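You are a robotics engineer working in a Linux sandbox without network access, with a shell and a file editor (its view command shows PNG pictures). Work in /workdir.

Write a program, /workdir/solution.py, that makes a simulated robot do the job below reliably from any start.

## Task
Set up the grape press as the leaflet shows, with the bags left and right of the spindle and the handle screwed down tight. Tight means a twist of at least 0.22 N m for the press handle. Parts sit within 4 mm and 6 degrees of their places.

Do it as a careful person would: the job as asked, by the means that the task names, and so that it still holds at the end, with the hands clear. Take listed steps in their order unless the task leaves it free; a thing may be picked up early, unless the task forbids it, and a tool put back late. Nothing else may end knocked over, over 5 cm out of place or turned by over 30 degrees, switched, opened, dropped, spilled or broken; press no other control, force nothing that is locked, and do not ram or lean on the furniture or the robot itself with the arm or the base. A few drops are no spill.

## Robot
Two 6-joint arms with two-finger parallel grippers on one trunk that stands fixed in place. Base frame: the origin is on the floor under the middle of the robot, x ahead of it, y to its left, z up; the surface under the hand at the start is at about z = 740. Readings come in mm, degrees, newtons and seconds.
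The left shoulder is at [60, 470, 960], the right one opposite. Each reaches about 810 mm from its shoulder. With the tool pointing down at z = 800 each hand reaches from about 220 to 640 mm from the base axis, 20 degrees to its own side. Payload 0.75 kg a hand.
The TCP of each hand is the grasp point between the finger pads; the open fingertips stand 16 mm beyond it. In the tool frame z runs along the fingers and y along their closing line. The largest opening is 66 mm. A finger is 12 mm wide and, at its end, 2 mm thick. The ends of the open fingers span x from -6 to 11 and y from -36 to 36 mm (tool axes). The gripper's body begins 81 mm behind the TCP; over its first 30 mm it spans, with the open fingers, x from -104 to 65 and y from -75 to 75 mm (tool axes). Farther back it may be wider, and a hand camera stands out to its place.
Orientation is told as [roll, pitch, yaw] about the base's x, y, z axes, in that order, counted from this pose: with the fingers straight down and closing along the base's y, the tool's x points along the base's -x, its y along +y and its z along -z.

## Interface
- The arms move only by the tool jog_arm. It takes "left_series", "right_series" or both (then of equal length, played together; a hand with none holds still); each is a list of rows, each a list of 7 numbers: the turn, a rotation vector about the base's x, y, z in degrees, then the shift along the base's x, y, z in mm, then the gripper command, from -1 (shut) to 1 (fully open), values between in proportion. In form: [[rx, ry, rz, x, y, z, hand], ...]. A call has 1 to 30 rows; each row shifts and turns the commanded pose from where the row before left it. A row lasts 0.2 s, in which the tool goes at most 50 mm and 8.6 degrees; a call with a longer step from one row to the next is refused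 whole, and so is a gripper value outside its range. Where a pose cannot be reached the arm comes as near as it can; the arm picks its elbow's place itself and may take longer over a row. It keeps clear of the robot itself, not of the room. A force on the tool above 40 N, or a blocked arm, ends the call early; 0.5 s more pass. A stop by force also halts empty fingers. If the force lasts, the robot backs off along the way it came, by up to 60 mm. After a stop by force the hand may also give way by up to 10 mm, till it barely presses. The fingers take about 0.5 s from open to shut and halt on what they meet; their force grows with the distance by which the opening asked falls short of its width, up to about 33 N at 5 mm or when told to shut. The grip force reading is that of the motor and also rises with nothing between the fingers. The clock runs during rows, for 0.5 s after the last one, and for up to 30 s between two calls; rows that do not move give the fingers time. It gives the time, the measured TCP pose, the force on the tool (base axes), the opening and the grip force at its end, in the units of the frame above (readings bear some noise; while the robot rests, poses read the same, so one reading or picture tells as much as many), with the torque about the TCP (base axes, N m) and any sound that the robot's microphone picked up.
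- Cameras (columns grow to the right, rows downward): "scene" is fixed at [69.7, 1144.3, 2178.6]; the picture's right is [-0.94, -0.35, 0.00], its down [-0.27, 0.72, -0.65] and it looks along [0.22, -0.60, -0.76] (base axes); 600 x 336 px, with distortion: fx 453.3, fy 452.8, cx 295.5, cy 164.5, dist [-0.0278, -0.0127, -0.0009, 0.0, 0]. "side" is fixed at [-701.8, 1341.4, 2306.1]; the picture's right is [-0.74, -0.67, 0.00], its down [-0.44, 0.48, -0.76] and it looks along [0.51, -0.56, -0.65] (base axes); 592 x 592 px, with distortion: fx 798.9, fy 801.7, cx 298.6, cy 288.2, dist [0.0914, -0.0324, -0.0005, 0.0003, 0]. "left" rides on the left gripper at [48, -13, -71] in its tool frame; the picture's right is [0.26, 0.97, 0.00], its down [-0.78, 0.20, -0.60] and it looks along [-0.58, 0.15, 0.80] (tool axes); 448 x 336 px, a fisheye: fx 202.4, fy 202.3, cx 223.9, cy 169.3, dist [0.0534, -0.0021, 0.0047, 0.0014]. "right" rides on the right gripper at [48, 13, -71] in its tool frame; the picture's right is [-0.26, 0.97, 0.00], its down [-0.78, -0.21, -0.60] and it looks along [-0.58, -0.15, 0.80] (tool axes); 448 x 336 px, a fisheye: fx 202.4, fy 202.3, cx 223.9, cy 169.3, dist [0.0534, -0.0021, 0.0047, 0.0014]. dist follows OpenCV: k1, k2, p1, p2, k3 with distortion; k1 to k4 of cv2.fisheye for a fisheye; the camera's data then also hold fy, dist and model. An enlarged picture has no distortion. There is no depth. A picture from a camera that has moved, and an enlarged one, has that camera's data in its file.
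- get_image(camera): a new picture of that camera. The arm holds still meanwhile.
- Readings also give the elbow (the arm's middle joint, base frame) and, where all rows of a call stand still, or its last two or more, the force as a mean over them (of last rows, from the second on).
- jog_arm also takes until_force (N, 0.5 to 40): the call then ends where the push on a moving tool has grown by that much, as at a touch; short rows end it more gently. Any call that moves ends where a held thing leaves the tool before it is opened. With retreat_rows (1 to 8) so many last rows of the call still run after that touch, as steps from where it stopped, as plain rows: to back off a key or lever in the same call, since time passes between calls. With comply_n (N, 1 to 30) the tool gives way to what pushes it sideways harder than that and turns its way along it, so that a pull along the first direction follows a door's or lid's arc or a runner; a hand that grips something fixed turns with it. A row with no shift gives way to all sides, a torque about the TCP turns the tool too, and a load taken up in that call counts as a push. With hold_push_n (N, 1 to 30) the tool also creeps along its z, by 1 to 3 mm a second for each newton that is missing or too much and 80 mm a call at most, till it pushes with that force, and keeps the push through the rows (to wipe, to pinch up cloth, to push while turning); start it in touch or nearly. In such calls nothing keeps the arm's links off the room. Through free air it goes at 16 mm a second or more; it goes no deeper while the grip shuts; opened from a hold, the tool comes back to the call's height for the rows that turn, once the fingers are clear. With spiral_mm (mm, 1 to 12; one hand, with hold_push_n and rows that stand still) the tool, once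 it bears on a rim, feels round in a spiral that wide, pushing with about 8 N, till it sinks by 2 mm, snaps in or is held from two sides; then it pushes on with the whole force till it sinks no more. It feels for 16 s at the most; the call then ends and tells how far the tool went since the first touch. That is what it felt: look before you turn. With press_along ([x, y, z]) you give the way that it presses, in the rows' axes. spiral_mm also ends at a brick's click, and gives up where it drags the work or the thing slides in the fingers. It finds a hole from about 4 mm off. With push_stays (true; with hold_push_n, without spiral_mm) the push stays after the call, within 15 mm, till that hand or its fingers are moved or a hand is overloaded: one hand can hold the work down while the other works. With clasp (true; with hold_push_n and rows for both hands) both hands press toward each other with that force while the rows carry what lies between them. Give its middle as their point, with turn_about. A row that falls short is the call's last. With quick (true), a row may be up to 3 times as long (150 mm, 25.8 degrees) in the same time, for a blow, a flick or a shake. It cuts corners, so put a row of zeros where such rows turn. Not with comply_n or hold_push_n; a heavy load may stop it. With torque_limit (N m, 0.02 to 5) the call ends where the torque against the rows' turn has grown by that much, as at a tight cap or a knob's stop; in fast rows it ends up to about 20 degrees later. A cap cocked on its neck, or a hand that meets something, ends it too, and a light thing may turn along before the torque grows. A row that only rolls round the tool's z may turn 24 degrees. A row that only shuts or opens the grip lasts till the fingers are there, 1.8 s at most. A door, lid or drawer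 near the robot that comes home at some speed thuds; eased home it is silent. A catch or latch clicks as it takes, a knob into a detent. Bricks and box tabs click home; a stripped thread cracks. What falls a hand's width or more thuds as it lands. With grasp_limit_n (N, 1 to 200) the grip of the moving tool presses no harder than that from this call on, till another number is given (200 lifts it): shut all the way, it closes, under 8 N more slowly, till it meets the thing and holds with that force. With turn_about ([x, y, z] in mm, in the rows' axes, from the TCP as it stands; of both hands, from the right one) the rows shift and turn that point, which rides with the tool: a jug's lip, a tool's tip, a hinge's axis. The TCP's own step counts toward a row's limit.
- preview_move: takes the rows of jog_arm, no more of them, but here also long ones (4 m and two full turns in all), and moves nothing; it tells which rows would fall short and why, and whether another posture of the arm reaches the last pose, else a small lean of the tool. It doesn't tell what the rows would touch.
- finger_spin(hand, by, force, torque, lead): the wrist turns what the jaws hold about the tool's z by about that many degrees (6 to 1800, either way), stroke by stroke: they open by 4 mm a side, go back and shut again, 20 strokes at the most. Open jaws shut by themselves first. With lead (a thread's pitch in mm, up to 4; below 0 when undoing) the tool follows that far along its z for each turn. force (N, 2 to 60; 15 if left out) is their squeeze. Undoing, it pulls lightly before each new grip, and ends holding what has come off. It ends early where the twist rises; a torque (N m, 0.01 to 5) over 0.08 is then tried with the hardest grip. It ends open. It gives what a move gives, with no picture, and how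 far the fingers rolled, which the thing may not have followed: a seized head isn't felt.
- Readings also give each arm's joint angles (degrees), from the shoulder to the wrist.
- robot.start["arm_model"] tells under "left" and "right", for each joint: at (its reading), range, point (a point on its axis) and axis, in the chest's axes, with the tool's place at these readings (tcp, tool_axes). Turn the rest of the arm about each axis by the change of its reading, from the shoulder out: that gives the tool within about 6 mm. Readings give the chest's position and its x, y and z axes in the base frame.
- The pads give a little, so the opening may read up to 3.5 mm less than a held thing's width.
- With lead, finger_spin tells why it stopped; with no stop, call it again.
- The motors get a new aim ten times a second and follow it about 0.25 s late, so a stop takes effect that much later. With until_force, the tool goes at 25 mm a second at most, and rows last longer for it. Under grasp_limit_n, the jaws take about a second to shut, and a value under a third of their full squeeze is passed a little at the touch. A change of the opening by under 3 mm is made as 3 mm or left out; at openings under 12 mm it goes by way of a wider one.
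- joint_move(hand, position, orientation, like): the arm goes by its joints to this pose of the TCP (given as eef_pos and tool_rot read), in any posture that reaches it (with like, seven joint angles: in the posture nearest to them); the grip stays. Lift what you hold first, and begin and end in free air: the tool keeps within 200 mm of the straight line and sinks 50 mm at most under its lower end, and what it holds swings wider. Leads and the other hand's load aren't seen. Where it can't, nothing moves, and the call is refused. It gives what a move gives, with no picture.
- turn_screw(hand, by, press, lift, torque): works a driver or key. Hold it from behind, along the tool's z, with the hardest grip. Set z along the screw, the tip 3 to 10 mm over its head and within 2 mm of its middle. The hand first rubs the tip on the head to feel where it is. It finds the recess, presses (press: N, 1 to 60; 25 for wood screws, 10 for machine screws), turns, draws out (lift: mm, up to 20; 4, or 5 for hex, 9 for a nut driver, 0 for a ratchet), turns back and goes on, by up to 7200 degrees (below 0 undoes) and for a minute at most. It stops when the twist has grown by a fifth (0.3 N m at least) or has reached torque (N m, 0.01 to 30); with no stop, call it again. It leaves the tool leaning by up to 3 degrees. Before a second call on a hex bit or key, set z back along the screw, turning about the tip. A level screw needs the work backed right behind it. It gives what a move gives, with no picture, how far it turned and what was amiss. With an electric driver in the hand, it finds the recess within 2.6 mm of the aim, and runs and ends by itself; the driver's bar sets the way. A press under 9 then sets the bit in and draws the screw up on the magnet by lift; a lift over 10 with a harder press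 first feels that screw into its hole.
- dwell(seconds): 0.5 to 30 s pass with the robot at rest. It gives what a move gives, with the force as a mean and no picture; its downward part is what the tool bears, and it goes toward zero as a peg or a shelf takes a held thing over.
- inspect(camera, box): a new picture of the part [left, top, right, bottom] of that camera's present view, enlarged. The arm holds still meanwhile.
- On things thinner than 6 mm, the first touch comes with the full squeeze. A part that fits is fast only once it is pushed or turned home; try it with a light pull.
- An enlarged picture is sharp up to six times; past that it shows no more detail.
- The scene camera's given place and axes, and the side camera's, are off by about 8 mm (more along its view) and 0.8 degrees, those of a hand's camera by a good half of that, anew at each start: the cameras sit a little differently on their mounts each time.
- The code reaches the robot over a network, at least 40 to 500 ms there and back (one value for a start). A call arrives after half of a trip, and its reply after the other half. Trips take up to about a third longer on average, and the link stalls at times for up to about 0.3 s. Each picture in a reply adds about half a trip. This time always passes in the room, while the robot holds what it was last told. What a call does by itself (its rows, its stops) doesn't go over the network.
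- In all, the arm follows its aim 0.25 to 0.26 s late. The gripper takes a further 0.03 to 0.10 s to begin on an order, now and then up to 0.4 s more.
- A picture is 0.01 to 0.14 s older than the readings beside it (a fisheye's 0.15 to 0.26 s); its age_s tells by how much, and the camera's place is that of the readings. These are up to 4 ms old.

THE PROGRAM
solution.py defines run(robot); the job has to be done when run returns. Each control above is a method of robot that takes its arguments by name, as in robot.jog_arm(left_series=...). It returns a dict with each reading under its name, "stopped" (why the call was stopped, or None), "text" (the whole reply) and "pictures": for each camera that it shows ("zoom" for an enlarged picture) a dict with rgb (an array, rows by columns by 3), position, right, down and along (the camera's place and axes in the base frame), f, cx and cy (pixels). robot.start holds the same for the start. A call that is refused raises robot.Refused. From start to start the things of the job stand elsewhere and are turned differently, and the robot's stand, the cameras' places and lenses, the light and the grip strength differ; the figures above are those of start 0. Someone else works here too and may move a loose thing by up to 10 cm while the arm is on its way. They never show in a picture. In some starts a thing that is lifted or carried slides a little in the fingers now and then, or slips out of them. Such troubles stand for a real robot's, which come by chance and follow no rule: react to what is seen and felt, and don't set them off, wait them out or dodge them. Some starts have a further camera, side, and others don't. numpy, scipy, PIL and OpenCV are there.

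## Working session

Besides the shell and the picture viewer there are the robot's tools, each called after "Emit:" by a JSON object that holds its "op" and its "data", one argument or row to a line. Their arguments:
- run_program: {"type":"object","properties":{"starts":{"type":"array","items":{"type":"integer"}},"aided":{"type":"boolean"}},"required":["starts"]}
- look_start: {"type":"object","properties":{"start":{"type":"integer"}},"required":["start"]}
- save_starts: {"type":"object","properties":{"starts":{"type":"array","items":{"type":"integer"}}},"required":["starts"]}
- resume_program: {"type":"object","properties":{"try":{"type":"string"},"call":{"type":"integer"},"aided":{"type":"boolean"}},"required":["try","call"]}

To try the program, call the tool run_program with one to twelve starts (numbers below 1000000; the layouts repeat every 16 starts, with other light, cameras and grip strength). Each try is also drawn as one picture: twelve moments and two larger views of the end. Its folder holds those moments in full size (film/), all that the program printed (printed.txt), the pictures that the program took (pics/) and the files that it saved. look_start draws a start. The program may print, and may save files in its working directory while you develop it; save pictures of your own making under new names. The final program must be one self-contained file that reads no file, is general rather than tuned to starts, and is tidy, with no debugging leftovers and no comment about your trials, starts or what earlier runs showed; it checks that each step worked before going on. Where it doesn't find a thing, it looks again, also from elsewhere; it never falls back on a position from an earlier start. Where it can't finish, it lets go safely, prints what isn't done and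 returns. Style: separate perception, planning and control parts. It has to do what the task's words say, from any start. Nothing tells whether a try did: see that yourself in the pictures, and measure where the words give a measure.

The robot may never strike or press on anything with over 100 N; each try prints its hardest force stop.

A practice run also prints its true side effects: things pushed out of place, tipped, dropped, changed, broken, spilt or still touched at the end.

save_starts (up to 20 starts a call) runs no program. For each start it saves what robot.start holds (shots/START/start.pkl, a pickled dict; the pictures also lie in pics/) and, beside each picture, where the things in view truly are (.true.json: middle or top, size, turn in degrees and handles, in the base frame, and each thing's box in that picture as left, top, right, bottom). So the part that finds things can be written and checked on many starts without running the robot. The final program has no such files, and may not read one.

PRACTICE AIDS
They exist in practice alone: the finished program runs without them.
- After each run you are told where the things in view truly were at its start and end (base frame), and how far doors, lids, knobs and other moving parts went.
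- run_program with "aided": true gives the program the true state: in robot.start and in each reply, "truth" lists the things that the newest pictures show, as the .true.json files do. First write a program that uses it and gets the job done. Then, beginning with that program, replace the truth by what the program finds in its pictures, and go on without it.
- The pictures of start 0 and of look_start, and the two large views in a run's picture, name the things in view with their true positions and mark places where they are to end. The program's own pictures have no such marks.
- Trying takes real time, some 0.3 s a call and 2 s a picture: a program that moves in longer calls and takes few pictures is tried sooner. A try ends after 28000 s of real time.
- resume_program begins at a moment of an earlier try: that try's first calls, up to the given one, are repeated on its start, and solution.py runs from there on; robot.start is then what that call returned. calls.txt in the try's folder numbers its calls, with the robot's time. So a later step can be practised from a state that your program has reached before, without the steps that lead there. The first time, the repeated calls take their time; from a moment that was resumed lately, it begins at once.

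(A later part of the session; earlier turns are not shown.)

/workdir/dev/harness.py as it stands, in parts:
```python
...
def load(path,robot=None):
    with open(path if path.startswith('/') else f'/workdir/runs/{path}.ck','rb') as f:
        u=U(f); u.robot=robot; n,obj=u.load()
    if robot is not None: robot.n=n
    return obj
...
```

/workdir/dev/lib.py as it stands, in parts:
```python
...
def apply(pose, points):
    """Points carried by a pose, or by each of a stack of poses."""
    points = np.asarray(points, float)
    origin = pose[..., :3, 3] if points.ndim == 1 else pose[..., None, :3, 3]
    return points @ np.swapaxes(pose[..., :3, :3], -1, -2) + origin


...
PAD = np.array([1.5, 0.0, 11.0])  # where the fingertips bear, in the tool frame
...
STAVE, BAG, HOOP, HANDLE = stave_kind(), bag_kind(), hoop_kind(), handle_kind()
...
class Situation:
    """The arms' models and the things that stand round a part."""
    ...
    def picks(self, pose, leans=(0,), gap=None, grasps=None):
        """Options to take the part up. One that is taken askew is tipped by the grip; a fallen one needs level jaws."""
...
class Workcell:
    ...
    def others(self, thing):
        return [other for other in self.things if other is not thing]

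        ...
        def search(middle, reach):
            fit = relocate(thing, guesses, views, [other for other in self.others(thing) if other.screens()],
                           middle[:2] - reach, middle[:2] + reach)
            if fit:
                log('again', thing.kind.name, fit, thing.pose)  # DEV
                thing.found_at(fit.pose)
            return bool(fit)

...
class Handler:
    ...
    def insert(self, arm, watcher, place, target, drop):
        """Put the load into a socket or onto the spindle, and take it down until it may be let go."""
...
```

```bash
cd /workdir; cat src/75_handling.py
```

```text
def raised(arm, pose, height=0.0):
    return solve_joints(arm.hand, shift(z=height) @ pose, JOINT_LOW[2])


def reachable_height(arm, pose, low, high):
    """The greatest height over a tool pose, between two, that is well within reach."""
    heights = np.linspace(low, high, 20)
    within = arm.model.room(solve_joints(arm.hand, np.array([shift(z=height) @ pose for height in heights]))) > 1
    return heights[within].max(initial=low)


def clearing_height(points, things, margin):
    """How far the points have to rise to pass over the things with a margin."""
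    return max(0.0, Relief(things).depth(points, margin) + margin)


SETTLED = [0.7, 1.2, 0.7, 1, 1, 1]  # how far a load may have moved in the hand since it was last measured


class Handler:
    """Picks parts up and sets them down."""

    def __init__(self, cell):
        self.cell = cell

    def close_up(self, arm, thing, spread):
        """Measure a part with the camera of the hand that is over it. Returns the correction."""
        view = arm.picture(apply(thing.pose, thing.kind.corners), border=0.2)
        view.screens = self.cell.screens(but=[thing])
        spread = np.maximum(spread, 2.0 if thing.fallen() else 0.0)
        fit = best_fit(thing.kind, thing.pose, [view], spread, shift(*thing.middle()), widenings=(1, 2))
        log('close', thing.kind.name, fit, thing.pose)  # DEV
        if fit.share < (0.35 if thing.in_place else 0.5):
            raise Trouble(f"the {thing.kind.name} is not where it was")
        correction, thing.pose = np.linalg.norm(fit.pose[:3, 3] - thing.pose[:3, 3]), fit.pose
        return correction

    def grip(self, thing, option):
        """Shut a hand on a part where it lies. Returns the arm and the part's pose in its tool frame."""
        cell, arm, grasp = self.cell, self.cell.arms[option.hand], option.grasp
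        twist, opening = inverse(thing.pose) @ option.part_pose, min(grasp.width + option.gap, MAX_OPENING)

        def tool(height):
            return shift(z=height) @ thing.pose @ twist @ grasp.pose

        hover = clearing_height(apply(tool(0), GRIPPER[arm.hand].swept(*sorted([opening, arm.opening]))), cell.things, 12)
        cell.travel(arm, raised(arm, tool(hover + 15)), [raised(arm, tool(0))])
        arm.open_to(opening)
        self.close_up(arm, thing, [0.4, 0.4, 3, 4, 4, 1.5])
        arm.settle(tool(hover - 6), PAD, 2.0)
        if self.close_up(arm, thing, [0.4, 0.4, 2, 2, 2, 1]) > 2:
            arm.settle(tool(hover - 6), PAD, 2.0)
        over = clearing_height(apply(tool(0), GRIPPER[arm.hand].points(opening)), [thing], 10) - 5
        if hover - over > 12:
            for level in np.linspace(hover - 6, over, int((hover - over) / 30) + 2)[1:]:
                arm.settle(tool(level), PAD, 1.5)
        arm.settle(tool(6), PAD, 1.2)
        arm.settle(tool(0), PAD, 1.2, 1.5, tries=3)
        print('   at grasp', arm.miss(tool(0), PAD).round(1))  # DEV
        arm.open_to(0)
        print('   shut', arm.opening, 'for', round(grasp.width, 1), arm.miss(tool(0), PAD).round(1))  # DEV
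        askew = angle_between(twist[:3, 2], UP) > 1
        if not grasp.width - 7 < arm.opening < grasp.width + (9 if askew else 4):
            arm.open_to(opening)
            raise Trouble(f"the fingers did not shut on the {thing.kind.name}")
        held = inverse(arm.pose()) @ thing.pose @ twist
        held[1, 3] = inverse(grasp.pose)[1, 3]
        return arm, held

    def take_hold(self, thing, option):
        thing.lost = True
        arm, held = self.grip(thing, option)
        self.cell.things.remove(thing)
        self.cell.vacated.append(thing)
        arm.load, arm.held_width = Thing(thing.kind, held), arm.opening
        return arm

    def pick(self, thing, option):
        self.take_hold(thing, option).rise(30)

    def slide(self, thing, option, target):
        """Move a standing part without taking it up."""
        arm = self.take_hold(thing, option)
        self.touch_down(arm, target, 1.0)
        self.let_go(arm, None, target, stands=True)

    def post_watcher(self, arm, poses):
        """Put the other hand's camera where it sees how the load, at the last of these poses, swivels in the fingers."""
        cell, watcher, kind = self.cell, self.cell.arms[OTHER[arm.hand]], arm.load.kind
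        postures = [raised(arm, pose @ inverse(arm.load.pose)) for pose in poses]
        middle = apply(poses[-1], kind.middle)
        looks = look_postures(watcher.model, middle, [210, 280, 350], range(15, 60, 10))
        looks = np.vstack([watcher.joints(), looks[np.random.default_rng(0).permutation(len(looks))[:600]]])
        free = cell.space(watcher, postures[0]).free(looks, 30)
        for posture in [arm.joints(), *postures[1:]]:
            free &= cell.space(watcher, posture).apart(looks) > 30
        looks = looks[free][:60]
        own, closing = arm.model.camera(postures[-1])[:3, 3], tool_pose(arm.hand, postures[-1])[:3, 1]
        screens = cell.screens(but=cell.arms.values()) + arm_solids(arm.hand, postures[-1], arm.opening)
        points = apply(poses[-1], kind.points)
        merits = []
        for joints in looks:
            view = watcher.blank_view(joints)
            seen = view.frames(view.project(points), 25)
            seen &= ~hidden(view.eye, points, screens + GRIPPER[watcher.hand].solids(tool_pose(watcher.hand, joints), watcher.opening), 0)
            sight = view.eye - middle
            across = np.sin(np.radians(angle_between(sight, own - middle))) * abs(unit(sight) @ closing)
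            merits.append(np.sqrt(seen.mean()) * (0.15 + across) * 400 / (250 + np.linalg.norm(sight))
                          + 0.08 * np.allclose(joints, watcher.joints()))
        for joints in looks[np.argsort(merits)[:-4:-1]]:
            if np.allclose(joints, watcher.joints()) or cell.go(watcher, joints):
                return watcher
        return None

    def anchored_view(self, arm, points, but=()):
        """An enlarged picture whose camera pose is corrected by what that camera sees of the base."""
        cell = self.cell
        whole = arm.picture(apply(cell.base, BASE.corners), border=0.02)
        view = arm.picture(points, wait=False)
        whole.screens = view.screens = cell.screens(but=cell.loose(BASE))
        fit = fit_pose(BASE, cell.base, [whole, view], [0.15, 0.15, 0.15, 1.2, 1.2, 1.2], shift(*points.mean(0)))
        log('anchor', arm.hand, fit, cell.base)  # DEV
        view.doubt = np.full(3, 1.2)
        if fit.share > 0.5 and fit.count > 25:
            view.pose, view.doubt = cell.base @ inverse(fit.pose) @ view.pose, np.hypot(1.5 * fit.doubt[3:], 0.25)
        view.screens = cell.screens(but=[*but, *(arm.load for arm in cell.arms.values())])
        return view

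    def measure_load(self, arm, watcher, near, spread):
        """Find how the part lies in the hand, in pictures that also show the pose it is near."""
        kind = arm.load.kind
        points = np.vstack([apply(pose, kind.corners) for pose in (arm.load_pose(), near)])
        views = [self.anchored_view(eye, points) for eye in (arm, watcher) if eye]
        fit = best_fit(kind, arm.load_pose(), views, spread, arm.pose() @ shift(*PAD))
        log('held', kind.name, fit, arm.load_pose())  # DEV
        if fit.share < 0.4:
            fit = best_fit(kind, arm.load_pose(), views, [8, 14, 5, 6, 4, 6], arm.pose() @ shift(*PAD), (1, 1, 2))
        if fit.share < 0.4:
            raise Trouble(f"the {kind.name} is not seen in the hand")
        slide = inverse(arm.load_pose()) @ fit.pose
        arm.load.pose = inverse(arm.pose()) @ fit.pose
        if angle_between(slide[:3, 2], UP) > 8 or np.linalg.norm(apply(slide, kind.middle) - kind.middle) > 11:
            raise Trouble(f"the {kind.name} has slid in the fingers")

    def peck(self, arm, mouth, deep):
        """Press the load lightly toward a pose at a mouth. Tells whether it sank that deep."""
        sunk = -1.0
        trail = [(arm.load_pose()[:3, 3] - mouth[:3, 3]).round(1)]  # DEV
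        for push in (0, 3, 6, 6, 6):
            arm.glide(shift(z=-max(sunk + 2, 1)) @ mouth @ inverse(arm.load.pose), arm.load.pose[:3, 3], push=push)
            before, sunk = sunk, mouth[2, 3] - arm.load_pose()[2, 3]
            trail.append((arm.load_pose()[:3, 3] - mouth[:3, 3]).round(1))  # DEV
            if sunk > deep or (push == 6 and sunk < max(1.5, before + 0.4)):
                break
        print('   peck', 'IN ' if sunk > deep else 'out', *trail)  # DEV
        return sunk > deep

    def enter(self, arm, watcher, place, target, deep):
        """Peck at a mouth until the load has sunk into it. Returns the target, moved to where it went in."""
        search, mouth = MouthSearch(), shift(z=place.mouth) @ target
        for attempt in range(24):
            if attempt % 3 == 0:
                self.measure_load(arm, watcher, shift(z=-10) @ mouth, SETTLED)
            aim = shift(*search.best_spot()) @ mouth
            arm.hold_load_at(shift(z=3.5) @ aim, 0.7, 2.0, tries=3)
            entered = self.peck(arm, aim, deep)
            landing = arm.load_pose()[:2, 3] - mouth[:2, 3]
            if entered:
                return shift(*landing) @ target
            search.missed_at(landing)
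            arm.glide(shift(z=4.5) @ aim @ inverse(arm.load.pose), arm.load.pose[:3, 3])
        raise Trouble(f"the {place.kind.name} does not go in")

    def lower(self, arm, target, height, tolerance):
        """Take the load straight down to a height over a pose, in short steps."""
        start = arm.load_pose()[2, 3] - target[2, 3]
        for level in np.linspace(start, height, int(max(start - height, 0) / 22) + 2)[1:]:
            arm.hold_load_at(shift(z=level) @ target, tolerance, 4.0, tries=2)
            print('   down', round(level), (arm.load_pose()[:3, 3] - target[:3, 3]).round(1))  # DEV

    def approach(self, arm, place, target):
        """Take the load to just over a place's mouth. Returns the hand that watches."""
        cell, entry = self.cell, place.detour @ target
        tool = entry @ inverse(arm.load.pose)
        points = np.vstack([apply(entry, place.kind.points), apply(tool, GRIPPER[arm.hand].points(arm.opening))])
        hover = max(clearing_height(points, cell.things, 10), place.mouth + 10)
        way = [target, shift(z=hover + 15) @ entry, shift(z=place.mouth + 10) @ target]
        watcher = self.post_watcher(arm, way) if place.mouth else None
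        cell.travel(arm, raised(arm, tool, hover + 15), [raised(arm, tool)])
        self.measure_load(arm, watcher, shift(z=hover - 20) @ entry, [2, 4, 2, 3, 2, 3])
        arm.hold_load_at(shift(z=reachable_height(arm, entry @ inverse(arm.load.pose), place.mouth + 10, hover)) @ entry, 1.5)
        self.lower(arm, entry, place.mouth + 7, 1.5)
        return watcher

    def insert(self, arm, watcher, place, target, drop):
        """Put the load into a socket or onto the spindle, and take it down until it may be let go."""
        guided = self.enter(arm, watcher, place, target, min(4.5, place.mouth - drop - 2))
        try:
            if place.play:
                self.lower(arm, target, drop + 1, 1.0)
            else:
                self.lower(arm, guided, drop + 1, 3.0)
        except Blocked:
            if arm.load_pose()[2, 3] - target[2, 3] > place.kind.most_drop + 1:
                raise

    def touch_down(self, arm, target, height):
        """Hold the load just over a floor; it may meet the floor a little early."""
        try:
            arm.hold_load_at(shift(z=height) @ target, 0.9, 1.6, tries=8)
        except Blocked:
            if np.linalg.norm(arm.load_pose()[:3, 3] - target[:3, 3]) > height + 5:
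                raise

    def stand(self, arm, watcher, place, target, drop):
        """Take the load down to a place that does not guide it."""
        if place.mouth:
            self.measure_load(arm, watcher, shift(z=place.mouth) @ target, SETTLED)
            arm.hold_load_at(shift(z=place.mouth + 7) @ target, 1.2)
            self.lower(arm, target, drop + 7, 1.2)
            self.measure_load(arm, watcher, target, SETTLED)
        self.touch_down(arm, target, drop + 2)

    def set_down(self, arm, place, option):
        """Take the load to a place and leave it there."""
        target = option.part_pose
        watcher = self.approach(arm, place, target)
        (self.insert if place.snug else self.stand)(arm, watcher, place, target, option.drop)
        self.let_go(arm, watcher if place.snug else None, target, stands=not place.snug)

    def let_go(self, arm, watcher, target, stands):
        print('   let go at', (arm.load_pose()[:3, 3] - target[:3, 3]).round(1))  # DEV
        thing = Thing(arm.load.kind, target)
        arm.load, thing.lost = None, True
        self.cell.things.append(thing)
        self.release(arm, thing)
        self.check(thing, filter(None, (arm, watcher)), [0.7, 0.7, 1.5, 1.5, 1.5, 1.5], stands)

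    def release(self, arm, thing):
        """Open the hand and draw it up until the fingers are above the part."""
        arm.open_to(arm.opening + 2 + thing.kind.release_gap)
        height = clearing_height(apply(arm.pose(), GRIPPER[arm.hand].points(arm.opening)), [thing], 10)
        arm.glide(shift(z=height) @ arm.pose(), pace=5)

    def check(self, thing, eyes, spread, stands=False):
        """Measure, against the base, where a part has come to lie. One that stands should do so on its floor."""
        views = [self.anchored_view(eye, apply(thing.pose, thing.kind.corners), but=[thing]) for eye in eyes]
        fit = best_fit(thing.kind, thing.pose, views, spread)
        if stands:
            level = best_fit(thing.kind, thing.pose, views, [0.05, 0.05, 3, 2.5, 2.5, 0.1], widenings=(1, 1, 2))
            fit = level if level.share > fit.share - 0.15 else fit
        log('placed', thing.kind.name, fit, thing.pose)  # DEV
        if fit.share < 0.4:
            raise Trouble(f"the {thing.kind.name} is not where it was put")
        thing.found_at(fit.pose)


def log(what, name, fit, prior):  # DEV
    print('  ', what, name, 'share %.2f n %d' % (fit.share, fit.count), 'd', (fit.pose[:3, 3] - prior[:3, 3]).round(1), rotation_vector(fit.pose @ inverse(prior)).round(1), 'err', None if getattr(fit, 'truth', None) is None else fit.truth.round(1), 'doubt', fit.doubt.round(1))  # DEV
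```

```bash
cd /workdir; for d in runs/044_*; do echo "== $d"; grep -E "placed bag|The bag sits|slide call" $d/log.txt | cut -c1-150; done
```

```text
== runs/044_start144
   placed bag share 0.76 n 199 d [-0.2 -1.3 -0. ] [-0.  -0.  -0.6] err [-3.5 -4.3 -0.   0. ] doubt [0.  0.  0.2 1.1 1.1 0.1]
   placed bag share 0.69 n 172 d [ 0.7 -1.7  0. ] [-0.   0.  -1.1] err [ 1.4 -3.7  0.   0. ] doubt [0.  0.  0.3 0.9 0.7 0.1]
   placed bag share 0.91 n 148 d [ 0.  -1.9  0. ] [-0. -0. -0.] err [ 0.2 -6.   0.   0. ] doubt [0.  0.  0.3 0.3 0.4 0.1]
The bag sits 1.9 mm and 0.0 degrees from its place.
   placed bag share 0.66 n 131 d [0.  1.6 0. ] [-0.   0.  -0.9] err [ 0.5 -6.6  0.   0. ] doubt [0.  0.  0.3 0.3 0.3 0.1]
The bag sits 1.6 mm and 0.9 degrees from its place.
== runs/044_start145
   placed bag share 0.90 n 178 d [1.1 0.9 0. ] [ 0.  -0.  -0.4] err [-1.4 -0.3  0.   0. ] doubt [0.  0.  0.2 0.3 0.4 0.1]
The bag sits 1.4 mm and 0.4 degrees from its place.
   placed bag share 0.81 n 185 d [ 0.6  0.5 -0. ] [-0.  -0.  -0.5] err [ 0.1 -0.5 -0.   0. ] doubt [0.  0.  0.3 0.8 0.7 0.1]
   placed bag share 0.85 n 139 d [ 0.4  1.1 -0. ] [-0.  -0.  -0.2] err [-1.9 -0.  -0.   0. ] doubt [0.  0.  0.3 0.3 0.4 0.1]
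The bag sits 1.1 mm and 0.2 degrees from its place.
== runs/044_start146
   placed bag share 0.84 n 139 d [1.1 1.1 0. ] [0. 0. 0.] err [1.4 3.4 0.  0. ] doubt [0.  0.  0.2 0.3 0.4 0.1]
The bag sits 1.5 mm and 0.0 degrees from its place.
   placed bag share 0.88 n 134 d [-0.5 -3.4  0. ] [-0.  0. -0.] err [1.3 3.  0.  0. ] doubt [0.  0.  0.3 0.3 0.4 0.1]
slide call 287 right tilt 25 pad [ -1. -14.  61.] gap 11 cost 1.1
   placed bag share 0.81 n 123 d [-2.1  0.5  0. ] [-0. -0.  1.] err [2.6 2.9 0.  0. ] doubt [0.  0.  0.3 0.3 0.4 0.1]
The bag sits 2.2 mm and 1.0 degrees from its place.
== runs/044_start147
   placed bag share 0.87 n 201 d [-2.1  0.6 -0. ] [-0.   0.  -0.9] err [-1.1  2.6 -0.   0. ] doubt [0.  0.  0.4 0.4 0.4 0.1]
   placed bag share 0.83 n 154 d [-0.2 -0.5  0. ] [-0.   0.  -0.7] err [-2.2  3.3  0.   0. ] doubt [0.  0.  0.2 0.3 0.4 0.1]
The bag sits 0.6 mm and 0.7 degrees from its place.
   placed bag share 0.77 n 158 d [ 3.  -1.1 -0. ] [ 0.   0.  -0.9] err [-1.7  1.8 -0.   0. ] doubt [0.  0.  0.2 0.3 0.3 0.1]
The bag sits 3.2 mm and 0.9 degrees from its place.
== runs/044_start148
   placed bag share 0.86 n 170 d [-1.1  1.   0. ] [-0.  -0.   0.5] err [ 3.9 -0.3  0.   0. ] doubt [0.  0.  0.2 0.3 0.4 0.1]
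The bag sits 1.4 mm and 0.5 degrees from its place.
   placed bag share 0.80 n 127 d [-0.3  1.8  0. ] [-0.   0.   0.2] err [ 3.2 -0.4  0.   0. ] doubt [0.  0.  0.3 0.3 0.4 0.1]
The bag sits 1.8 mm and 0.2 degrees from its place.
== runs/044_start150
   placed bag share 0.71 n 89 d [-1.7 -1.6 -0. ] [0. 0. 0.] err [-0.4  2.4 -0.   0. ] doubt [0.  0.  0.3 0.4 0.5 0.1]
   placed bag share 0.83 n 147 d [ 0.1 -0.5  0. ] [-0. -0.  0.] err [0.3 4.7 0.  0. ] doubt [0.  0.  0.3 0.3 0.4 0.1]
The bag sits 0.5 mm and 0.0 degrees from its place.
   placed bag share 0.89 n 150 d [-1.9  1.5 -0. ] [ 0.  -0.  -0.5] err [ 1.4  4.5 -0.   0. ] doubt [0.  0.  0.2 0.7 0.7 0.1]
   placed bag share 0.90 n 145 d [ 1.2 -0.  -0. ] [ 0.  -0.   1.4] err [ 0.8  3.1 -0.   0. ] doubt [0.  0.  0.3 0.3 0.4 0.1]
The bag sits 1.2 mm and 1.4 degrees from its place.
== runs/044_start151
   placed bag share 0.95 n 159 d [-0.3 -0.1  0. ] [0.  0.  0.3] err [7.  4.8 0.  0. ] doubt [0.  0.  0.2 0.3 0.4 0.1]
The bag sits 0.3 mm and 0.3 degrees from its place.
   placed bag share 0.81 n 177 d [ 0.4 -0.3 -0. ] [0. 0. 0.] err [ 7.8  4.6 -0.   0. ] doubt [0.  0.  0.2 0.3 0.3 0.1]
The bag sits 0.5 mm and 0.0 degrees from its place.
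== runs/044_start152
   placed bag share 0.69 n 137 d [ 1.7 -1.2  0. ] [ 0.  0. -0.] err [7.7 1.2 0.  0. ] doubt [0.  0.  0.3 0.3 0.3 0.1]
The bag sits 2.1 mm and 0.0 degrees from its place.
   placed bag share 0.88 n 158 d [-0.3  1.6  0. ] [ 0.  -0.  -0.4] err [6.7 0.9 0.  0. ] doubt [0.  0.  0.3 0.3 0.4 0.1]
The bag sits 1.6 mm and 0.4 degrees from its place.
== runs/044_start153
   placed bag share 0.67 n 139 d [1.2 0.  0. ] [-0.   0.   0.7] err [-2.8 -3.3  0.   0. ] doubt [0.  0.  0.2 0.3 0.3 0.1]
The bag sits 1.2 mm and 0.7 degrees from its place.
   placed bag share 0.83 n 126 d [-0.2  0.4  0. ] [-0.   0.   0.8] err [-3.5 -4.   0.   0. ] doubt [0.  0.  0.3 0.3 0.4 0.1]
The bag sits 0.5 mm and 0.8 degrees from its place.
== runs/044_start156
   placed bag share 0.96 n 117 d [-0.4 -0.6 -0. ] [ 0.   0.  -0.1] err [ 2.2 -0.2 -0.   0. ] doubt [0.  0.  0.3 0.3 0.4 0.1]
The bag sits 0.7 mm and 0.1 degrees from its place.
   placed bag share 0.82 n 123 d [ 1.2  0.9 -0. ] [0.  0.  0.4] err [ 3.6  0.9 -0.   0. ] doubt [0.  0.  0.4 0.4 0.5 0.1]
   placed bag share 0.74 n 152 d [ 0.2 -0.3 -0. ] [-0.  0.  0.] err [ 2.7 -1.9 -0.   0. ] doubt [0.  0.  0.2 0.3 0.3 0.1]
The bag sits 0.3 mm and 0.0 degrees from its place.
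== runs/044_start158
   placed bag share 0.76 n 142 d [-0.7  0.7 -0. ] [-0.   0.  -0.4] err [ 1.6  2.  -0.   0. ] doubt [0.  0.  0.2 0.3 0.3 0.1]
The bag sits 1.0 mm and 0.4 degrees from its place.
   placed bag share 0.70 n 126 d [13.1 19.   0. ] [-0.   0.  -4.2] err [1.2 1.  0.  0. ] doubt [0.1 0.1 0.4 0.7 0.7 0.2]
   placed bag share 0.80 n 148 d [-0.8 -0.1  0. ] [ 0.   0.  -0.7] err [0.2 0.3 0.  0. ] doubt [0.  0.  0.3 0.7 0.7 0.1]
   placed bag share 0.78 n 156 d [1.3 0.9 0. ] [-0.  0. -0.] err [1.5 1.1 0.  0. ] doubt [0.  0.  0.3 0.3 0.3 0.1]
The bag sits 1.6 mm and 0.0 degrees from its place.
== runs/044_start159
   placed bag share 0.92 n 111 d [-1.5 -1.  -0. ] [0.  0.  0.4] err [-4.6  2.3 -0.   0. ] doubt [0.  0.  0.2 0.3 0.4 0.1]
The bag sits 1.8 mm and 0.4 degrees from its place.
   placed bag share 0.90 n 121 d [-0.9 -1.1 -0. ] [-0.   0.  -0.7] err [-5.2  1.2 -0.   0. ] doubt [0.  0.  0.3 0.3 0.4 0.1]
The bag sits 1.4 mm and 0.7 degrees from its place.
```

```bash
cd /workdir; for s in 144 151 156; do echo "== $s"; grep -B14 -A3 "held up" runs/044_start$s/log.txt | cut -c1-190; done
```

```text
== 144
   close bag share 0.80 n 194 d [ 1.7 -0.4 -2. ] [ 0.2 -0.  -0.2] err [-1.5 -6.1 -2.2  0. ] doubt [0.4 0.6 0.2 0.2 0.1 0.5]
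   at grasp [0.9 0.3 0.4]
   shut 45.1 for 45.4 [0.5 0.7 0.2]
   anchor right share 0.96 n 254 d [-0.8 -0.5 -0.8] [-0.  0.  0.] err None doubt [0.1 0.1 0.1 0.5 0.8 0.6]
   held bag share 0.73 n 174 d [ 1.  -5.5  2.9] [-9.2  1.   0.8] err [ 0.5 -3.   0.4  0. ] doubt [0.4 0.6 0.2 1.2 0.7 0.9]
Trouble: the bag has slid in the fingers.
   regain left 0 astray 1.8
   regain right 30 astray 5.2
   sync right [ 0.1 -0.1  0.   0.   0.4  0.7]
   anchor right share 0.93 n 334 d [-0.5  0.8 -1.2] [-0.1  0.   0.1] err None doubt [0.1 0.1 0.1 0.4 0.6 0.4]
   held bag share 0.80 n 192 d [-1.4 -2.4  0.4] [-1.6  1.  -0.5] err [ 0.  -4.2  2.   9. ] doubt [0.4 0.7 0.2 0.9 0.6 0.8]
   down 7 [0.8 2.2 8.7]
      far 0 [0.9 5.3 5.5] [-0.41  0.58 -0.02  0.15  0.6  -0.58] [-1.  1.  1. -1. -1. -1.] [-0.1  -0.08  0.65 -0.38 -0.54  0.14] [-0.7, 0.4, 12.4]
      far 1 [0.3 5.1 5.3] [-0.42  0.39  0.37  0.16 -0.   -0.16] [-1.  1.  1. -1.  1. -1.] [-0.37  0.3   0.64 -0.29 -0.14 -0.23] [-1.5, 0.6, 10.7]
Trouble: the right hand is held up by something.
   regain left 0 astray 2.0
   regain right 30 astray 5.7
   sync left [-0.   0.  -0.  -0.  -0.1  0. ]
== 151
      far 0 [-0.6  3.7  5.9] [-0.27  0.48 -0.01  0.13 -0.06 -0.29] [-1.  1.  1. -1.  1.  1.] [-0.    0.05  0.2  -0.37  0.19  0.37] [0.2, -0.1, 1.7]
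      far 1 [-1.6  0.5 -5.1] [-0.18 -0.   -0.15  0.5  -0.08 -0.35] [-1.  1.  1. -1. -1.  1.] [-0.19  0.39  0.19 -0.28  0.15  0.17] [1.3, 3.3, 3.0]
   down 27 [-1.6  0.5 21.9]
   anchor right share 0.75 n 48 d [ 1.8  0.6 -0.1] [ 0.1 -0.1 -0. ] err None doubt [0.1 0.1 0.1 0.2 0.2 1.1]
   anchor left share 0.87 n 435 d [0.7 0.3 0.2] [-0.2 -0.1  0. ] err None doubt [0.1 0.1 0.1 0.1 0.2 0.1]
   held stave share 0.94 n 228 d [-0.2 -0.5 -0.1] [-0.2 -0.1 -0.1] err [ 7.   6.  -0.3  0. ] doubt [0.2 0.1 0.2 0.3 0.4 0.3]
   peck out [-2.1  1.6  0.8] [-1.7  6.3  1.2] [-1.3  5.8  1.4] [-1.1  5.6  1.6]
   peck out [-0.9  4.6  6.4] [-0.5  6.9  3.4] [-1.9  3.9 -1.6] [-0.6  3.4 -1.8]
   peck out [-2.2  2.2  2.2] [-0.9  6.3  4.2] [-0.1  6.7  4.6] [-0.5  7.1  4.4]
   anchor right share 0.66 n 35 d [1.7 0.7 0.2] [ 0.  0. -0.] err None doubt [0.1 0.1 0.1 0.3 0.3 0.9]
   anchor left share 0.86 n 432 d [1.3 0.2 0. ] [-0.2 -0.1  0.1] err None doubt [0.1 0.1 0.1 0.1 0.2 0.1]
   held stave share 0.95 n 265 d [2.1 0.7 1.4] [ 0.7 -1.2 -0.2] err [ 7.   5.2 -0.7  1. ] doubt [0.2 0.1 0.2 0.3 0.5 0.3]
   peck out [-2.8  3.5  5.1] [-1.8  5.2  1.5] [-1.9  5.3  1.1] [-1.9  4.7  0.1]
   peck out [-3.1  2.7  1.9] [-0.9  5.9  3.6] [-0.6  5.8  3.6] [-1.3  5.3  3.3]
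Trouble: the right hand is held up by something.
   regain left 0 astray 3.6
   regain right 30 astray 2.8
   sync left [ 0.   0.   0.2  0.9 -0.1  0.2]
== 156
   close bag share 0.87 n 126 d [ 0.2 -0.6  1.1] [ 0.1 -0.  -0.2] err [ 1.4 -0.6 -4.7  0. ] doubt [0.4 0.4 0.3 0.3 0.2 0.4]
   at grasp [-0.4  0.6 -1.3]
   shut 45.1 for 44.2 [-0.5  0.7 -1.5]
   anchor right share 0.96 n 113 d [ 0.7 -0.4 -0.6] [ 0.1  0.1 -0. ] err None doubt [0.1 0.1 0.1 0.2 0.5 0.7]
   anchor left share 0.86 n 409 d [-0.2 -0.3  0.5] [-0.  -0.1 -0. ] err None doubt [0.1 0.  0.1 0.1 0.2 0.2]
   held bag share 0.81 n 255 d [-1.1  2.1  3.2] [ 1.1 -0.1 -0.4] err [ 2.5 -1.  -0.7  0. ] doubt [0.9 0.2 0.5 0.4 0.6 0.4]
   down 83 [-0.9 -0.3 81.1]
   down 64 [-0.7  0.5 63.3]
   down 46 [ 1.1  0.8 45.1]
   down 27 [ 0.2  0.5 27.4]
   anchor right share 0.98 n 209 d [ 0.7  0.1 -1. ] [-0.   0.1 -0. ] err None doubt [0.1 0.1 0.1 0.2 0.3 0.4]
   anchor left share 0.90 n 584 d [-0.2 -0.5  0.4] [-0.1 -0.  -0. ] err None doubt [0.1 0.  0.1 0.1 0.2 0.1]
   held bag share 0.77 n 136 d [-1.1 -0.4 -0.1] [0.1 1.3 0.2] err [ 2.4 -0.8 -1.   1. ] doubt [0.6 0.3 0.4 0.3 0.4 0.3]
      far 0 [ 2.   0.1 11.5] [-0.06  1.16  0.21  0.19 -0.8   0.36] [-1.  1.  1. -1. -1.  1.] [ 0.23 -0.32  0.08 -0.3  -0.12  0.24] [-15.2, -11.2, 18.5]
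Trouble: the right hand is held up by something.
   regain left 0 astray 3.8
   regain right 30 astray 6.5
   sync left [-0.  -0.1 -0.1  0.1 -0.1 -0. ]
```

```bash
cd /workdir; cat > /tmp/bagerr.py <<'E'
import re,glob,numpy as np
np.set_printoptions(suppress=True,precision=1,linewidth=200)
def vec(s): return np.array([float(x) for x in s.split()])
E=[];D=[]
for d in sorted(glob.glob('/workdir/runs/04[04]_*')):
    try: L=open(d+'/log.txt').read().splitlines()
    except: continue
    st=[vec(re.search(r'err \[(.*?)\]',l).group(1))[:2] for l in L if re.search('placed (stave|spacer|washer|board)',l) and 'err [' in l]
    if len(st)<6: continue
    off=np.median(st,0); out=[]
    for i,l in enumerate(L):
        if 'placed bag' in l and 'err [' in l:
            dd=vec(re.search(r' d \[(.*?)\]',l).group(1))[:2]; e=vec(re.search(r'err \[(.*?)\]',l).group(1))[:2]-off; db=vec(re.search(r'doubt \[(.*?)\]',l).group(1))
            if db[3]<0.55:
                E.append(e); D.append(dd); out.append((dd,e))
    print(d[-12:],off,*[f'{a}/{b}' for a,b in out])
E=np.array(E);D=np.array(D);print(len(E),E.mean(0),E.std(0),np.sort(np.hypot(*E.T))[-10:]); print(np.sort(np.hypot(*D.T))); print(np.sort(np.hypot(*(D-E).T)))
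E
python3 /tmp/bagerr.py
```

```text
040_start101 [5.2 1.3] [0.4 0.1]/[0.1 0.1] [0.3 0.5]/[-0.9 -0.5]
040_start102 [0.7 3.9] [-0.1 -1.8]/[-1.4 -0.7] [-0.6  1.5]/[-0.9  0.7] [1.1 1.2]/[ 1.  -0.5]
040_start103 [7.2 5. ] [0.  0.6]/[-0.1  0.6] [ 0.5 -0.2]/[ 0.6 -1.2]
040_start104 [6.7 1.2] [-0.1  0.5]/[0.9 0.6] [-0.9 -2.1]/[0.  0.1]
040_start105 [-2.3 -3.4] [ 1.7 -1.8]/[ 0.2 -0.4] [ 2.5 -1.3]/[0.3 0.6] [ 0.3 -1.4]/[0.1 0.6] [-0.4 -2.1]/[-0.8 -0.2]
040_start107 [-2.1  1.4] [ 1.4 -1. ]/[1.  1.1] [ 1.5 -0.6]/[ 0.1 -0.5]
040_start108 [ 2.5 -0.3] [ 0.2 -0.8]/[0.2 0. ] [-0.6 -0.7]/[-0.6 -0.8]
040_start110 [1.4 1.4] [-1.2  1.2]/[0.7 1.2] [2.4 0.7]/[ 0.3 -0.3]
040_start111 [-4.2  2.3] [0.8 1.2]/[0.9 0. ] [ 1.2 -0.5]/[ 0.1 -0.7]
/040_start96 [ 0.2 -6.1] [-0.4 -1.4]/[-0.9  1.7] [0.3 0.6]/[0.2 0.2] [3.  3.5]/[-2.5  1.6] [ 1.5 -1.4]/[-0.2 -0.9]
/040_start97 [-1.3  0. ] [ 1.8 -0.1]/[0.6 1.2] [1.  0.4]/[ 0.1 -0.3]
044_start144 [ 0.1 -6.3] [ 0.  -1.9]/[0.1 0.3] [0.  1.6]/[ 0.4 -0.3]
044_start145 [-1.2 -0.6] [1.1 0.9]/[-0.1  0.3] [0.4 1.1]/[-0.6  0.6]
044_start146 [1.9 3.2] [1.1 1.1]/[-0.5  0.1] [-0.5 -3.4]/[-0.6 -0.2] [-2.1  0.5]/[ 0.8 -0.4]
044_start147 [-2.6  2.8] [-2.1  0.6]/[ 1.5 -0.2] [-0.2 -0.5]/[0.4 0.5] [ 3.  -1.1]/[ 0.9 -1. ]
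044_start148 [4.  0.1] [-1.1  1. ]/[-0.1 -0.4] [-0.3  1.8]/[-0.8 -0.5]
044_start150 [0.5 4.2] [-1.7 -1.6]/[-0.9 -1.9] [ 0.1 -0.5]/[-0.2  0.5] [ 1.2 -0. ]/[ 0.3 -1.1]
044_start151 [6.7 4.9] [-0.3 -0.1]/[ 0.3 -0.1] [ 0.4 -0.3]/[ 1.1 -0.3]
044_start152 [7.2 1.2] [ 1.7 -1.2]/[0.5 0. ] [-0.3  1.6]/[-0.5 -0.3]
044_start153 [-2.9 -3.6] [1.2 0. ]/[0.1 0.3] [-0.2  0.4]/[-0.6 -0.4]
044_start156 [ 2.4 -0.6] [-0.4 -0.6]/[-0.2  0.4] [1.2 0.9]/[1.2 1.5] [ 0.2 -0.3]/[ 0.3 -1.3]
044_start158 [1.3 1.4] [-0.7  0.7]/[0.3 0.6] [1.3 0.9]/[ 0.2 -0.3]
044_start159 [-4.1  2.2] [-1.5 -1. ]/[-0.5  0.1] [-0.9 -1.1]/[-1.1 -1. ]
55 [ 0. -0.] [0.7 0.7] [1.3 1.4 1.5 1.5 1.5 1.6 1.9 1.9 2.1 3. ]
[0.3 0.4 0.4 0.4 0.5 0.5 0.5 0.5 0.5 0.6 0.6 0.7 0.7 0.8 0.9 1.  1.1 1.2 1.2 1.2 1.3 1.4 1.4 1.4 1.4 1.5 1.5 1.5 1.6 1.6 1.6 1.6 1.6 1.6 1.6 1.7 1.7 1.8 1.8 1.8 1.8 1.9 2.1 2.1 2.1 2.2 2.2 2.3 2.3
 2.5 2.5 2.8 3.2 3.4 4.6]
[0.1 0.1 0.2 0.3 0.4 0.6 0.6 0.7 0.8 0.8 0.9 0.9 1.  1.  1.  1.  1.  1.  1.1 1.1 1.1 1.2 1.2 1.2 1.4 1.4 1.5 1.5 1.5 1.6 1.7 1.7 1.7 1.7 1.8 1.8 1.8 1.9 1.9 1.9 1.9 2.  2.  2.1 2.1 2.2 2.3 2.3 2.4
 2.9 3.  3.1 3.2 3.7 5.8]
```

```bash
cd /workdir; cat > /tmp/sl.py <<'E'
import sys,glob; sys.path.insert(0,'/workdir/dev')
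from exp import *
for d in sorted(glob.glob('/workdir/runs/044_*')):
    a=H.load(d+'/done1.ck'); c=a.cell; out=[]
    for bag in a.done:
        s=Situation(c.models,BAG,c.others(bag))
        for gap in (7,9,11,14,18):
            o=[x for x in s.picks(bag.pose,gap=gap) if x]
            deep=[x for x in o if apply(x.grasp.pose,PAD)[2]<BAG.height-7]
            out.append(f'{len(deep)}/{len(o)}')
        out.append('|')
    print(d[-8:],c.base[:2,3].round(),*out)
E
python3 /tmp/sl.py; grep -n -A22 "== 1$" runs/044_start147/log.txt | cut -c1-170
```

```text
start144 [510.  44.] 0/0 0/0 0/0 0/0 0/0 | 0/0 0/0 0/0 0/0 0/0 |
start145 [559. -50.] 0/0 1/9 0/5 0/1 0/0 | 0/0 0/0 5/16 0/7 0/2 |
start146 [512. -47.] 0/0 0/0 6/22 0/12 0/0 | 0/0 20/48 14/38 2/22 0/9 |
start147 [557.   3.] 0/0 0/0 3/12 0/5 0/0 | 0/0 0/0 0/5 0/3 0/0 |
start148 [564. -50.] 0/0 0/3 0/3 0/0 0/0 | 0/0 5/16 0/9 0/4 0/0 |
start150 [560.   4.] 0/0 0/0 1/8 0/5 0/0 | 2/4 2/4 1/8 0/5 0/0 |
start151 [567. -95.] 0/0 3/12 0/7 0/5 0/0 | 0/0 0/0 3/13 0/8 0/2 |
start152 [517. -99.] 0/0 0/0 0/0 0/0 0/0 | 0/0 0/0 0/3 0/0 0/0 |
start153 [ 507. -153.] 0/0 0/0 0/6 0/0 0/0 | 0/0 6/18 0/10 0/4 0/0 |
start156 [ 513. -151.] 0/0 3/12 0/7 0/5 0/0 | 0/0 0/0 3/13 0/8 0/2 |
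start158 [511.  51.] 5/15 2/10 0/8 0/4 0/0 | 0/0 2/14 0/8 0/0 0/0 |
start159 [556. -98.] 0/0 4/14 0/8 0/1 0/0 | 0/0 0/0 0/8 0/2 0/0 |
50:== 1
51-bag call 285 right tilt 35 w 43 drop 4 cost 2.8 True
52-   close bag share 0.80 n 228 d [ 5.  -3.7 -3.6] [-0.8  0.6  2.4] err [-0.1  1.3 -3.7  0. ] doubt [0.3 0.4 0.2 0.3 0.2 0.4]
53-   close bag share 0.81 n 202 d [ 0.2 -0.2  0.2] [0.1 0.  0.2] err [ 0.2  1.1 -3.5  0. ] doubt [0.3 0.3 0.2 0.3 0.2 0.3]
54-   at grasp [-0.   0.1 -0.3]
55-   shut 45.0 for 42.5 [ 0.4 -0.  -0.5]
56-   anchor right share 0.95 n 445 d [ 0.3 -1.3 -0.8] [0.1 0.  0.1] err None doubt [0.1 0.1 0.1 0.1 0.1 0.2]
57-   anchor left share 0.91 n 489 d [0.1 0.3 0.3] [-0.1 -0.  -0.1] err None doubt [0.1 0.  0.1 0.1 0.1 0.2]
58-   held bag share 0.70 n 279 d [-1.2  2.5  2.2] [ 0.4 -0.2  0.6] err [-1.5  2.8  0.7  0. ] doubt [0.4 0.2 0.2 0.3 0.3 0.3]
59-      far 0 [-2.2 -1.1 -5.2] [-0.05 -0.25 -0.34 -0.1   0.04  0.01] [-1.  1.  1. -1. -1.  1.] [-0.02  0.01  0.15 -0.08 -0.02  0.12] [-2.7, -3.3, 0.7]
60-   down 27 [-0.5  0.9 25.3]
61-   anchor right share 0.95 n 427 d [ 0.2 -1.  -0.8] [0.1 0.  0.1] err None doubt [0.1 0.1 0.1 0.1 0.1 0.2]
62-   anchor left share 0.90 n 546 d [ 0.  -0.1  0.4] [-0.1  0.  -0.1] err None doubt [0.1 0.  0.1 0.1 0.1 0.1]
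63-   held bag share 0.73 n 274 d [-0.8 -0.2 -0.2] [-0.3  1.   0.4] err [-2.3  2.5 -0.2  0. ] doubt [0.3 0.2 0.2 0.2 0.3 0.3]
64-   down 11 [ 0.5  0.1 12.1]
65-   anchor right share 0.91 n 519 d [ 0.1 -0.7 -0.8] [0.  0.  0.2] err None doubt [0.1 0.1 0.1 0.1 0.1 0.1]
66-   anchor left share 0.92 n 612 d [-0.   0.2  0.4] [-0.1 -0.  -0.1] err None doubt [0.1 0.  0.1 0.1 0.1 0.1]
67-   held bag share 0.87 n 202 d [-0.5 -0.3 -0. ] [-0.2  0.4 -0.1] err [-2.4  2.6  0.8  1. ] doubt [0.4 0.4 0.3 0.3 0.3 0.4]
68-   let go at [ 0.3 -0.7  5.1]
69-   anchor right share 0.95 n 472 d [ 0.3 -0.9 -0.7] [-0.   0.1  0.2] err None doubt [0.1 0.1 0.1 0.1 0.1 0.1]
70-   placed bag share 0.77 n 158 d [ 3.  -1.1 -0. ] [ 0.   0.  -0.9] err [-1.7  1.8 -0.   0. ] doubt [0.  0.  0.2 0.3 0.3 0.1]
71-   miss 3.2 0.9
72-The bag sits 3.2 mm and 0.9 degrees from its place.
```

```bash
cd /workdir; for f in $(grep -l "slide call" runs/*/log.txt); do echo "== $f"; grep -B2 -A9 "slide call" $f | grep -E "slide call|miss|shut|Trouble|placed|let go" | cut -c1-130; done 2>/dev/null | tail -120
```

```text
   shut 45.0 for 42.5 [0.1 0.4 0.2]
   let go at [-0.7 -0.3  0.9]
   placed bag share 0.97 n 117 d [-1.2 -0.9 -0. ] [0.  0.  0.3] err [ 1.3  4.5 -0.   0. ] doubt [0.  0.  0.2 0.3 0.4 0.1]
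   miss 1.5 0.3
   placed bag share 0.76 n 147 d [ 0.1 -1.7 -0. ] [-0.   0.   0.4] err [ 2.1  3.7 -0.   0. ] doubt [0.  0.  0.3 0.3 0.4 0.1]
   miss 1.7 0.4
slide call 332 right tilt 15 pad [ -2. -19.  60.] gap 11 cost 1.0
   shut 45.0 for 42.5 [ 0.5 -0.5 -0.8]
   let go at [1.2 0.3 1.8]
   placed bag share 0.84 n 125 d [1.6 1.2 0. ] [-0.  -0.  -0.2] err [1.6 3.6 0.  0. ] doubt [0.  0.  0.3 0.3 0.4 0.1]
   miss 1.9 0.2
slide call 358 right tilt 20 pad [ -2. -19.  66.] gap 11 cost 1.3
   shut 43.4 for 42.5 [-0.1 -0.1 -0.4]
   let go at [0.1 0.3 1.5]
   placed bag share 0.87 n 119 d [-0.4  0.4  0. ] [-0.   0.  -0.1] err [1.6 3.9 0.  0. ] doubt [0.  0.  0.3 0.3 0.4 0.1]
   miss 0.6 0.1
== runs/035_start67/log.txt
   placed bag share 0.79 n 317 d [ 0.9 -1.6  0.1] [-0.  -0.  -0.2] err [-3.1  2.7  0.1  0. ] doubt [0.  0.  0.3 0.3 0.2 0.1]
   miss 1.8 0.2
slide call 278 left tilt 40 pad [-2. 19. 55.] gap 11 cost 1.0
   shut 44.7 for 42.5 [0.8 0.5 0.7]
   let go at [1.1 0.3 1.5]
   placed bag share 0.91 n 205 d [ 1.4 -2.2  0. ] [ 0.  -0.  -1.2] err [-2.5  2.1  0.   0. ] doubt [0.  0.  0.3 0.3 0.3 0.1]
   miss 2.7 1.2
slide call 302 left tilt 40 pad [-2. 19. 55.] gap 11 cost 1.0
   shut 44.2 for 42.5 [1.6 0.4 0.5]
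   let go at [ 0.4 -0.2  2.2]
   placed bag share 0.93 n 212 d [ 2.7 -2.3  0. ] [ 0. -0. -2.] err [-2.3  2.1  0.   0. ] doubt [0.  0.  0.3 0.3 0.3 0.1]
   miss 3.5 2.0
   placed bag share 0.72 n 199 d [ 0.3 -0.6  0. ] [ 0.   0.  -0.1] err [-2.3  1.7  0.   0. ] doubt [0.  0.  0.2 0.3 0.3 0.1]
   miss 0.7 0.1
slide call 436 right tilt 35 pad [ -2. -19.  66.] gap 11 cost 1.7
   shut 40.8 for 42.5 [-0.8 -0.7 -1.5]
   let go at [ 1.2 -1.4  0.3]
   placed bag share 0.68 n 109 d [ 0.4  0.3 -0. ] [0.  0.  2.5] err [-2.2  0.6 -0.   0. ] doubt [0.  0.  0.5 0.3 0.4 0.1]
   miss 0.5 2.5
slide call 464 right tilt 35 pad [ -2. -19.  66.] gap 11 cost 1.6
   shut 36.9 for 42.5 [-0.1  0.9  1.8]
   let go at [ 0.6 -1.1  1.1]
   placed bag share 0.69 n 111 d [ 2.2  0.6 -0. ] [-0.  0.  5.] err [-3.4  0.9 -0.   0. ] doubt [0.1 0.1 0.4 0.3 0.4 0.2]
   miss 2.3 5.0
== runs/035_start73/log.txt
   placed bag share 0.72 n 304 d [ 1.6 -2.3  0.1] [ 0.  -0.  -0.2] err [-2.2 -3.5  0.1  0. ] doubt [0.  0.  0.3 0.3 0.2 0.1]
   miss 2.7 0.2
slide call 240 right tilt 30 pad [-2. 19. 55.] gap 11 cost 0.9
   shut 44.2 for 42.5 [-0.7  1.9 -0.8]
   let go at [0.7 0.3 0.3]
   placed bag share 0.68 n 136 d [ 0.4 -0.8  0. ] [0.  0.  0.4] err [-2.3 -3.   0.   0. ] doubt [0.  0.  0.3 0.3 0.3 0.1]
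   miss 0.9 0.4
slide call 259 right tilt 30 pad [-2. 19. 55.] gap 11 cost 0.9
   shut 43.8 for 42.5 [-0.6  0.1 -1.4]
   let go at [ 0.4 -0.3  0.4]
   placed bag share 0.69 n 139 d [ 0.6 -1.4  0. ] [0.  0.  0.1] err [-2.1 -2.6  0.   0. ] doubt [0.  0.  0.3 0.3 0.3 0.1]
   miss 1.5 0.1
== runs/035_start76/log.txt
   placed bag share 0.87 n 301 d [-0.7 -1.2  0.1] [ 0.  -0.  -0.2] err [ 3.2 -0.5  0.1  0. ] doubt [0.  0.  0.3 0.3 0.3 0.1]
   miss 1.4 0.2
slide call 239 right tilt 30 pad [-1. 14. 55.] gap 18 cost 0.7
   shut 45.5 for 44.2 [ 0.3 -0.6 -0.3]
   let go at [-0.  -0.   0.8]
   placed bag share 0.73 n 145 d [-0.5  0.2  0. ] [0.  0.  0.1] err [ 3.3 -0.1  0.   0. ] doubt [0.  0.  0.3 0.3 0.3 0.1]
   miss 0.5 0.1
slide call 261 right tilt 30 pad [-2. 19. 55.] gap 14 cost 0.9
   shut 45.2 for 42.5 [-0.5  1.2  0.2]
   let go at [ 0.  -0.8  1.3]
   placed bag share 0.71 n 142 d [-1.2 -2.2  0. ] [0.  0.  0.2] err [ 3.7 -0.4  0.   0. ] doubt [0.  0.  0.3 0.3 0.3 0.1]
   miss 2.5 0.2
== runs/035_start79/log.txt
   placed bag share 0.74 n 312 d [-0.1  1.2  0. ] [ 0.  -0.   1.6] err [-4.2  1.3  0.   0. ] doubt [0.  0.  0.3 0.3 0.2 0.1]
   miss 1.2 1.6
slide call 244 right tilt 30 pad [-2. 19. 55.] gap 14 cost 0.9
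   shut 44.5 for 42.5 [ 0.3 -0.1 -0.9]
   let go at [-0.7 -0.5  0.2]
   placed bag share 0.79 n 159 d [ 0.2 -2.   0. ] [ 0.   0.  -0.6] err [-3.9  2.2  0.   0. ] doubt [0.  0.  0.3 0.3 0.3 0.1]
   miss 2.0 0.6
slide call 264 right tilt 30 pad [-2. 19. 55.] gap 14 cost 0.9
   shut 44.5 for 42.5 [-0.   0.1  0.4]
   let go at [ 0.1  0.2 -0.3]
   placed bag share 0.78 n 155 d [ 0.3 -1.5  0. ] [ 0.   0.  -0.9] err [-3.8  1.7  0.   0. ] doubt [0.  0.  0.3 0.3 0.3 0.1]
   miss 1.5 0.9
   placed bag share 0.79 n 172 d [ 0.7 -0.4  0. ] [ 0.  -0.   0.8] err [-3.7  1.8  0.   0. ] doubt [0.  0.  0.3 0.3 0.4 0.1]
   miss 0.8 0.8
slide call 341 right tilt 20 pad [ -2. -19.  66.] gap 11 cost 1.3
   shut 44.1 for 42.5 [ 1.   1.5 -0.7]
   let go at [0.2 0.6 0.9]
   placed bag share 0.90 n 146 d [ 0.7  1.2 -0. ] [-0.  -0.   0.2] err [-4.7  1.4 -0.   0. ] doubt [0.  0.  0.3 0.3 0.4 0.1]
   miss 1.4 0.2
slide call 366 right tilt 20 pad [ -2. -19.  66.] gap 11 cost 1.3
   shut 43.7 for 42.5 [ 1.1 -0.9  0.4]
   let go at [ 0.  -0.3  1.3]
   placed bag share 0.92 n 146 d [-0.9 -0.  -0. ] [ 0.  -0.  -0.4] err [-5.3  2.1 -0.   0. ] doubt [0.  0.  0.3 0.3 0.4 0.1]
   miss 0.9 0.4
== runs/037_start85/log.txt
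   placed bag share 0.85 n 183 d [0.7 0.  0. ] [-0.  -0.  -3.5] err [4.7 2.3 0.  0. ] doubt [0.  0.  0.2 0.3 0.3 0.1]
   miss 0.7 3.5
slide call 236 right tilt 50 pad [-2. 19. 55.] gap 14 cost 1.3
   shut 43.9 for 42.5 [0.3 0.  0.8]
   let go at [-0.6  1.1  1.7]
   placed bag share 0.96 n 169 d [ 1.5 -0.3  0. ] [-0. -0. -2.] err [5.6 2.  0.  0. ] doubt [0.  0.  0.2 0.3 0.3 0.1]
   miss 1.6 2.0
   placed bag share 0.93 n 116 d [-0.1 -3.5 -0. ] [-0.   0.  -0.3] err [ 5.   0.8 -0.   0. ] doubt [0.  0.  0.3 0.3 0.4 0.1]
   miss 3.5 0.3
slide call 305 right tilt 25 pad [ -1. -14.  61.] gap 11 cost 1.2
Trouble: the right arm stopped in row 12 (right hand): the force on the tool passed its limit at 40 N (the readings are from after
== runs/040_start105/log.txt
   placed bag share 0.80 n 159 d [ 2.5 -1.3  0. ] [ 0.  0. -0.] err [-2.  -2.8  0.   0. ] doubt [0.  0.  0.3 0.3 0.3 0.1]
   miss 2.8 0.0
slide call 278 right tilt 30 pad [-2. 19. 55.] gap 14 cost 0.9
   shut 43.7 for 42.5 [-0.9  0.2 -0.2]
   let go at [ 0.3 -0.3 -0. ]
   placed bag share 0.80 n 159 d [ 0.3 -1.4  0. ] [ 0.   0.  -1.4] err [-2.2 -2.8  0.   0. ] doubt [0.  0.  0.3 0.3 0.3 0.1]
   miss 1.4 1.4
== runs/044_start146/log.txt
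   placed bag share 0.88 n 134 d [-0.5 -3.4  0. ] [-0.  0. -0.] err [1.3 3.  0.  0. ] doubt [0.  0.  0.3 0.3 0.4 0.1]
   miss 3.4 0.0
slide call 287 right tilt 25 pad [ -1. -14.  61.] gap 11 cost 1.1
   shut 44.8 for 44.2 [1.9 0.4 3.4]
   let go at [-1.8  0.6  0.2]
   placed bag share 0.81 n 123 d [-2.1  0.5  0. ] [-0. -0.  1.] err [2.6 2.9 0.  0. ] doubt [0.  0.  0.3 0.3 0.4 0.1]
   miss 2.2 1.0
```

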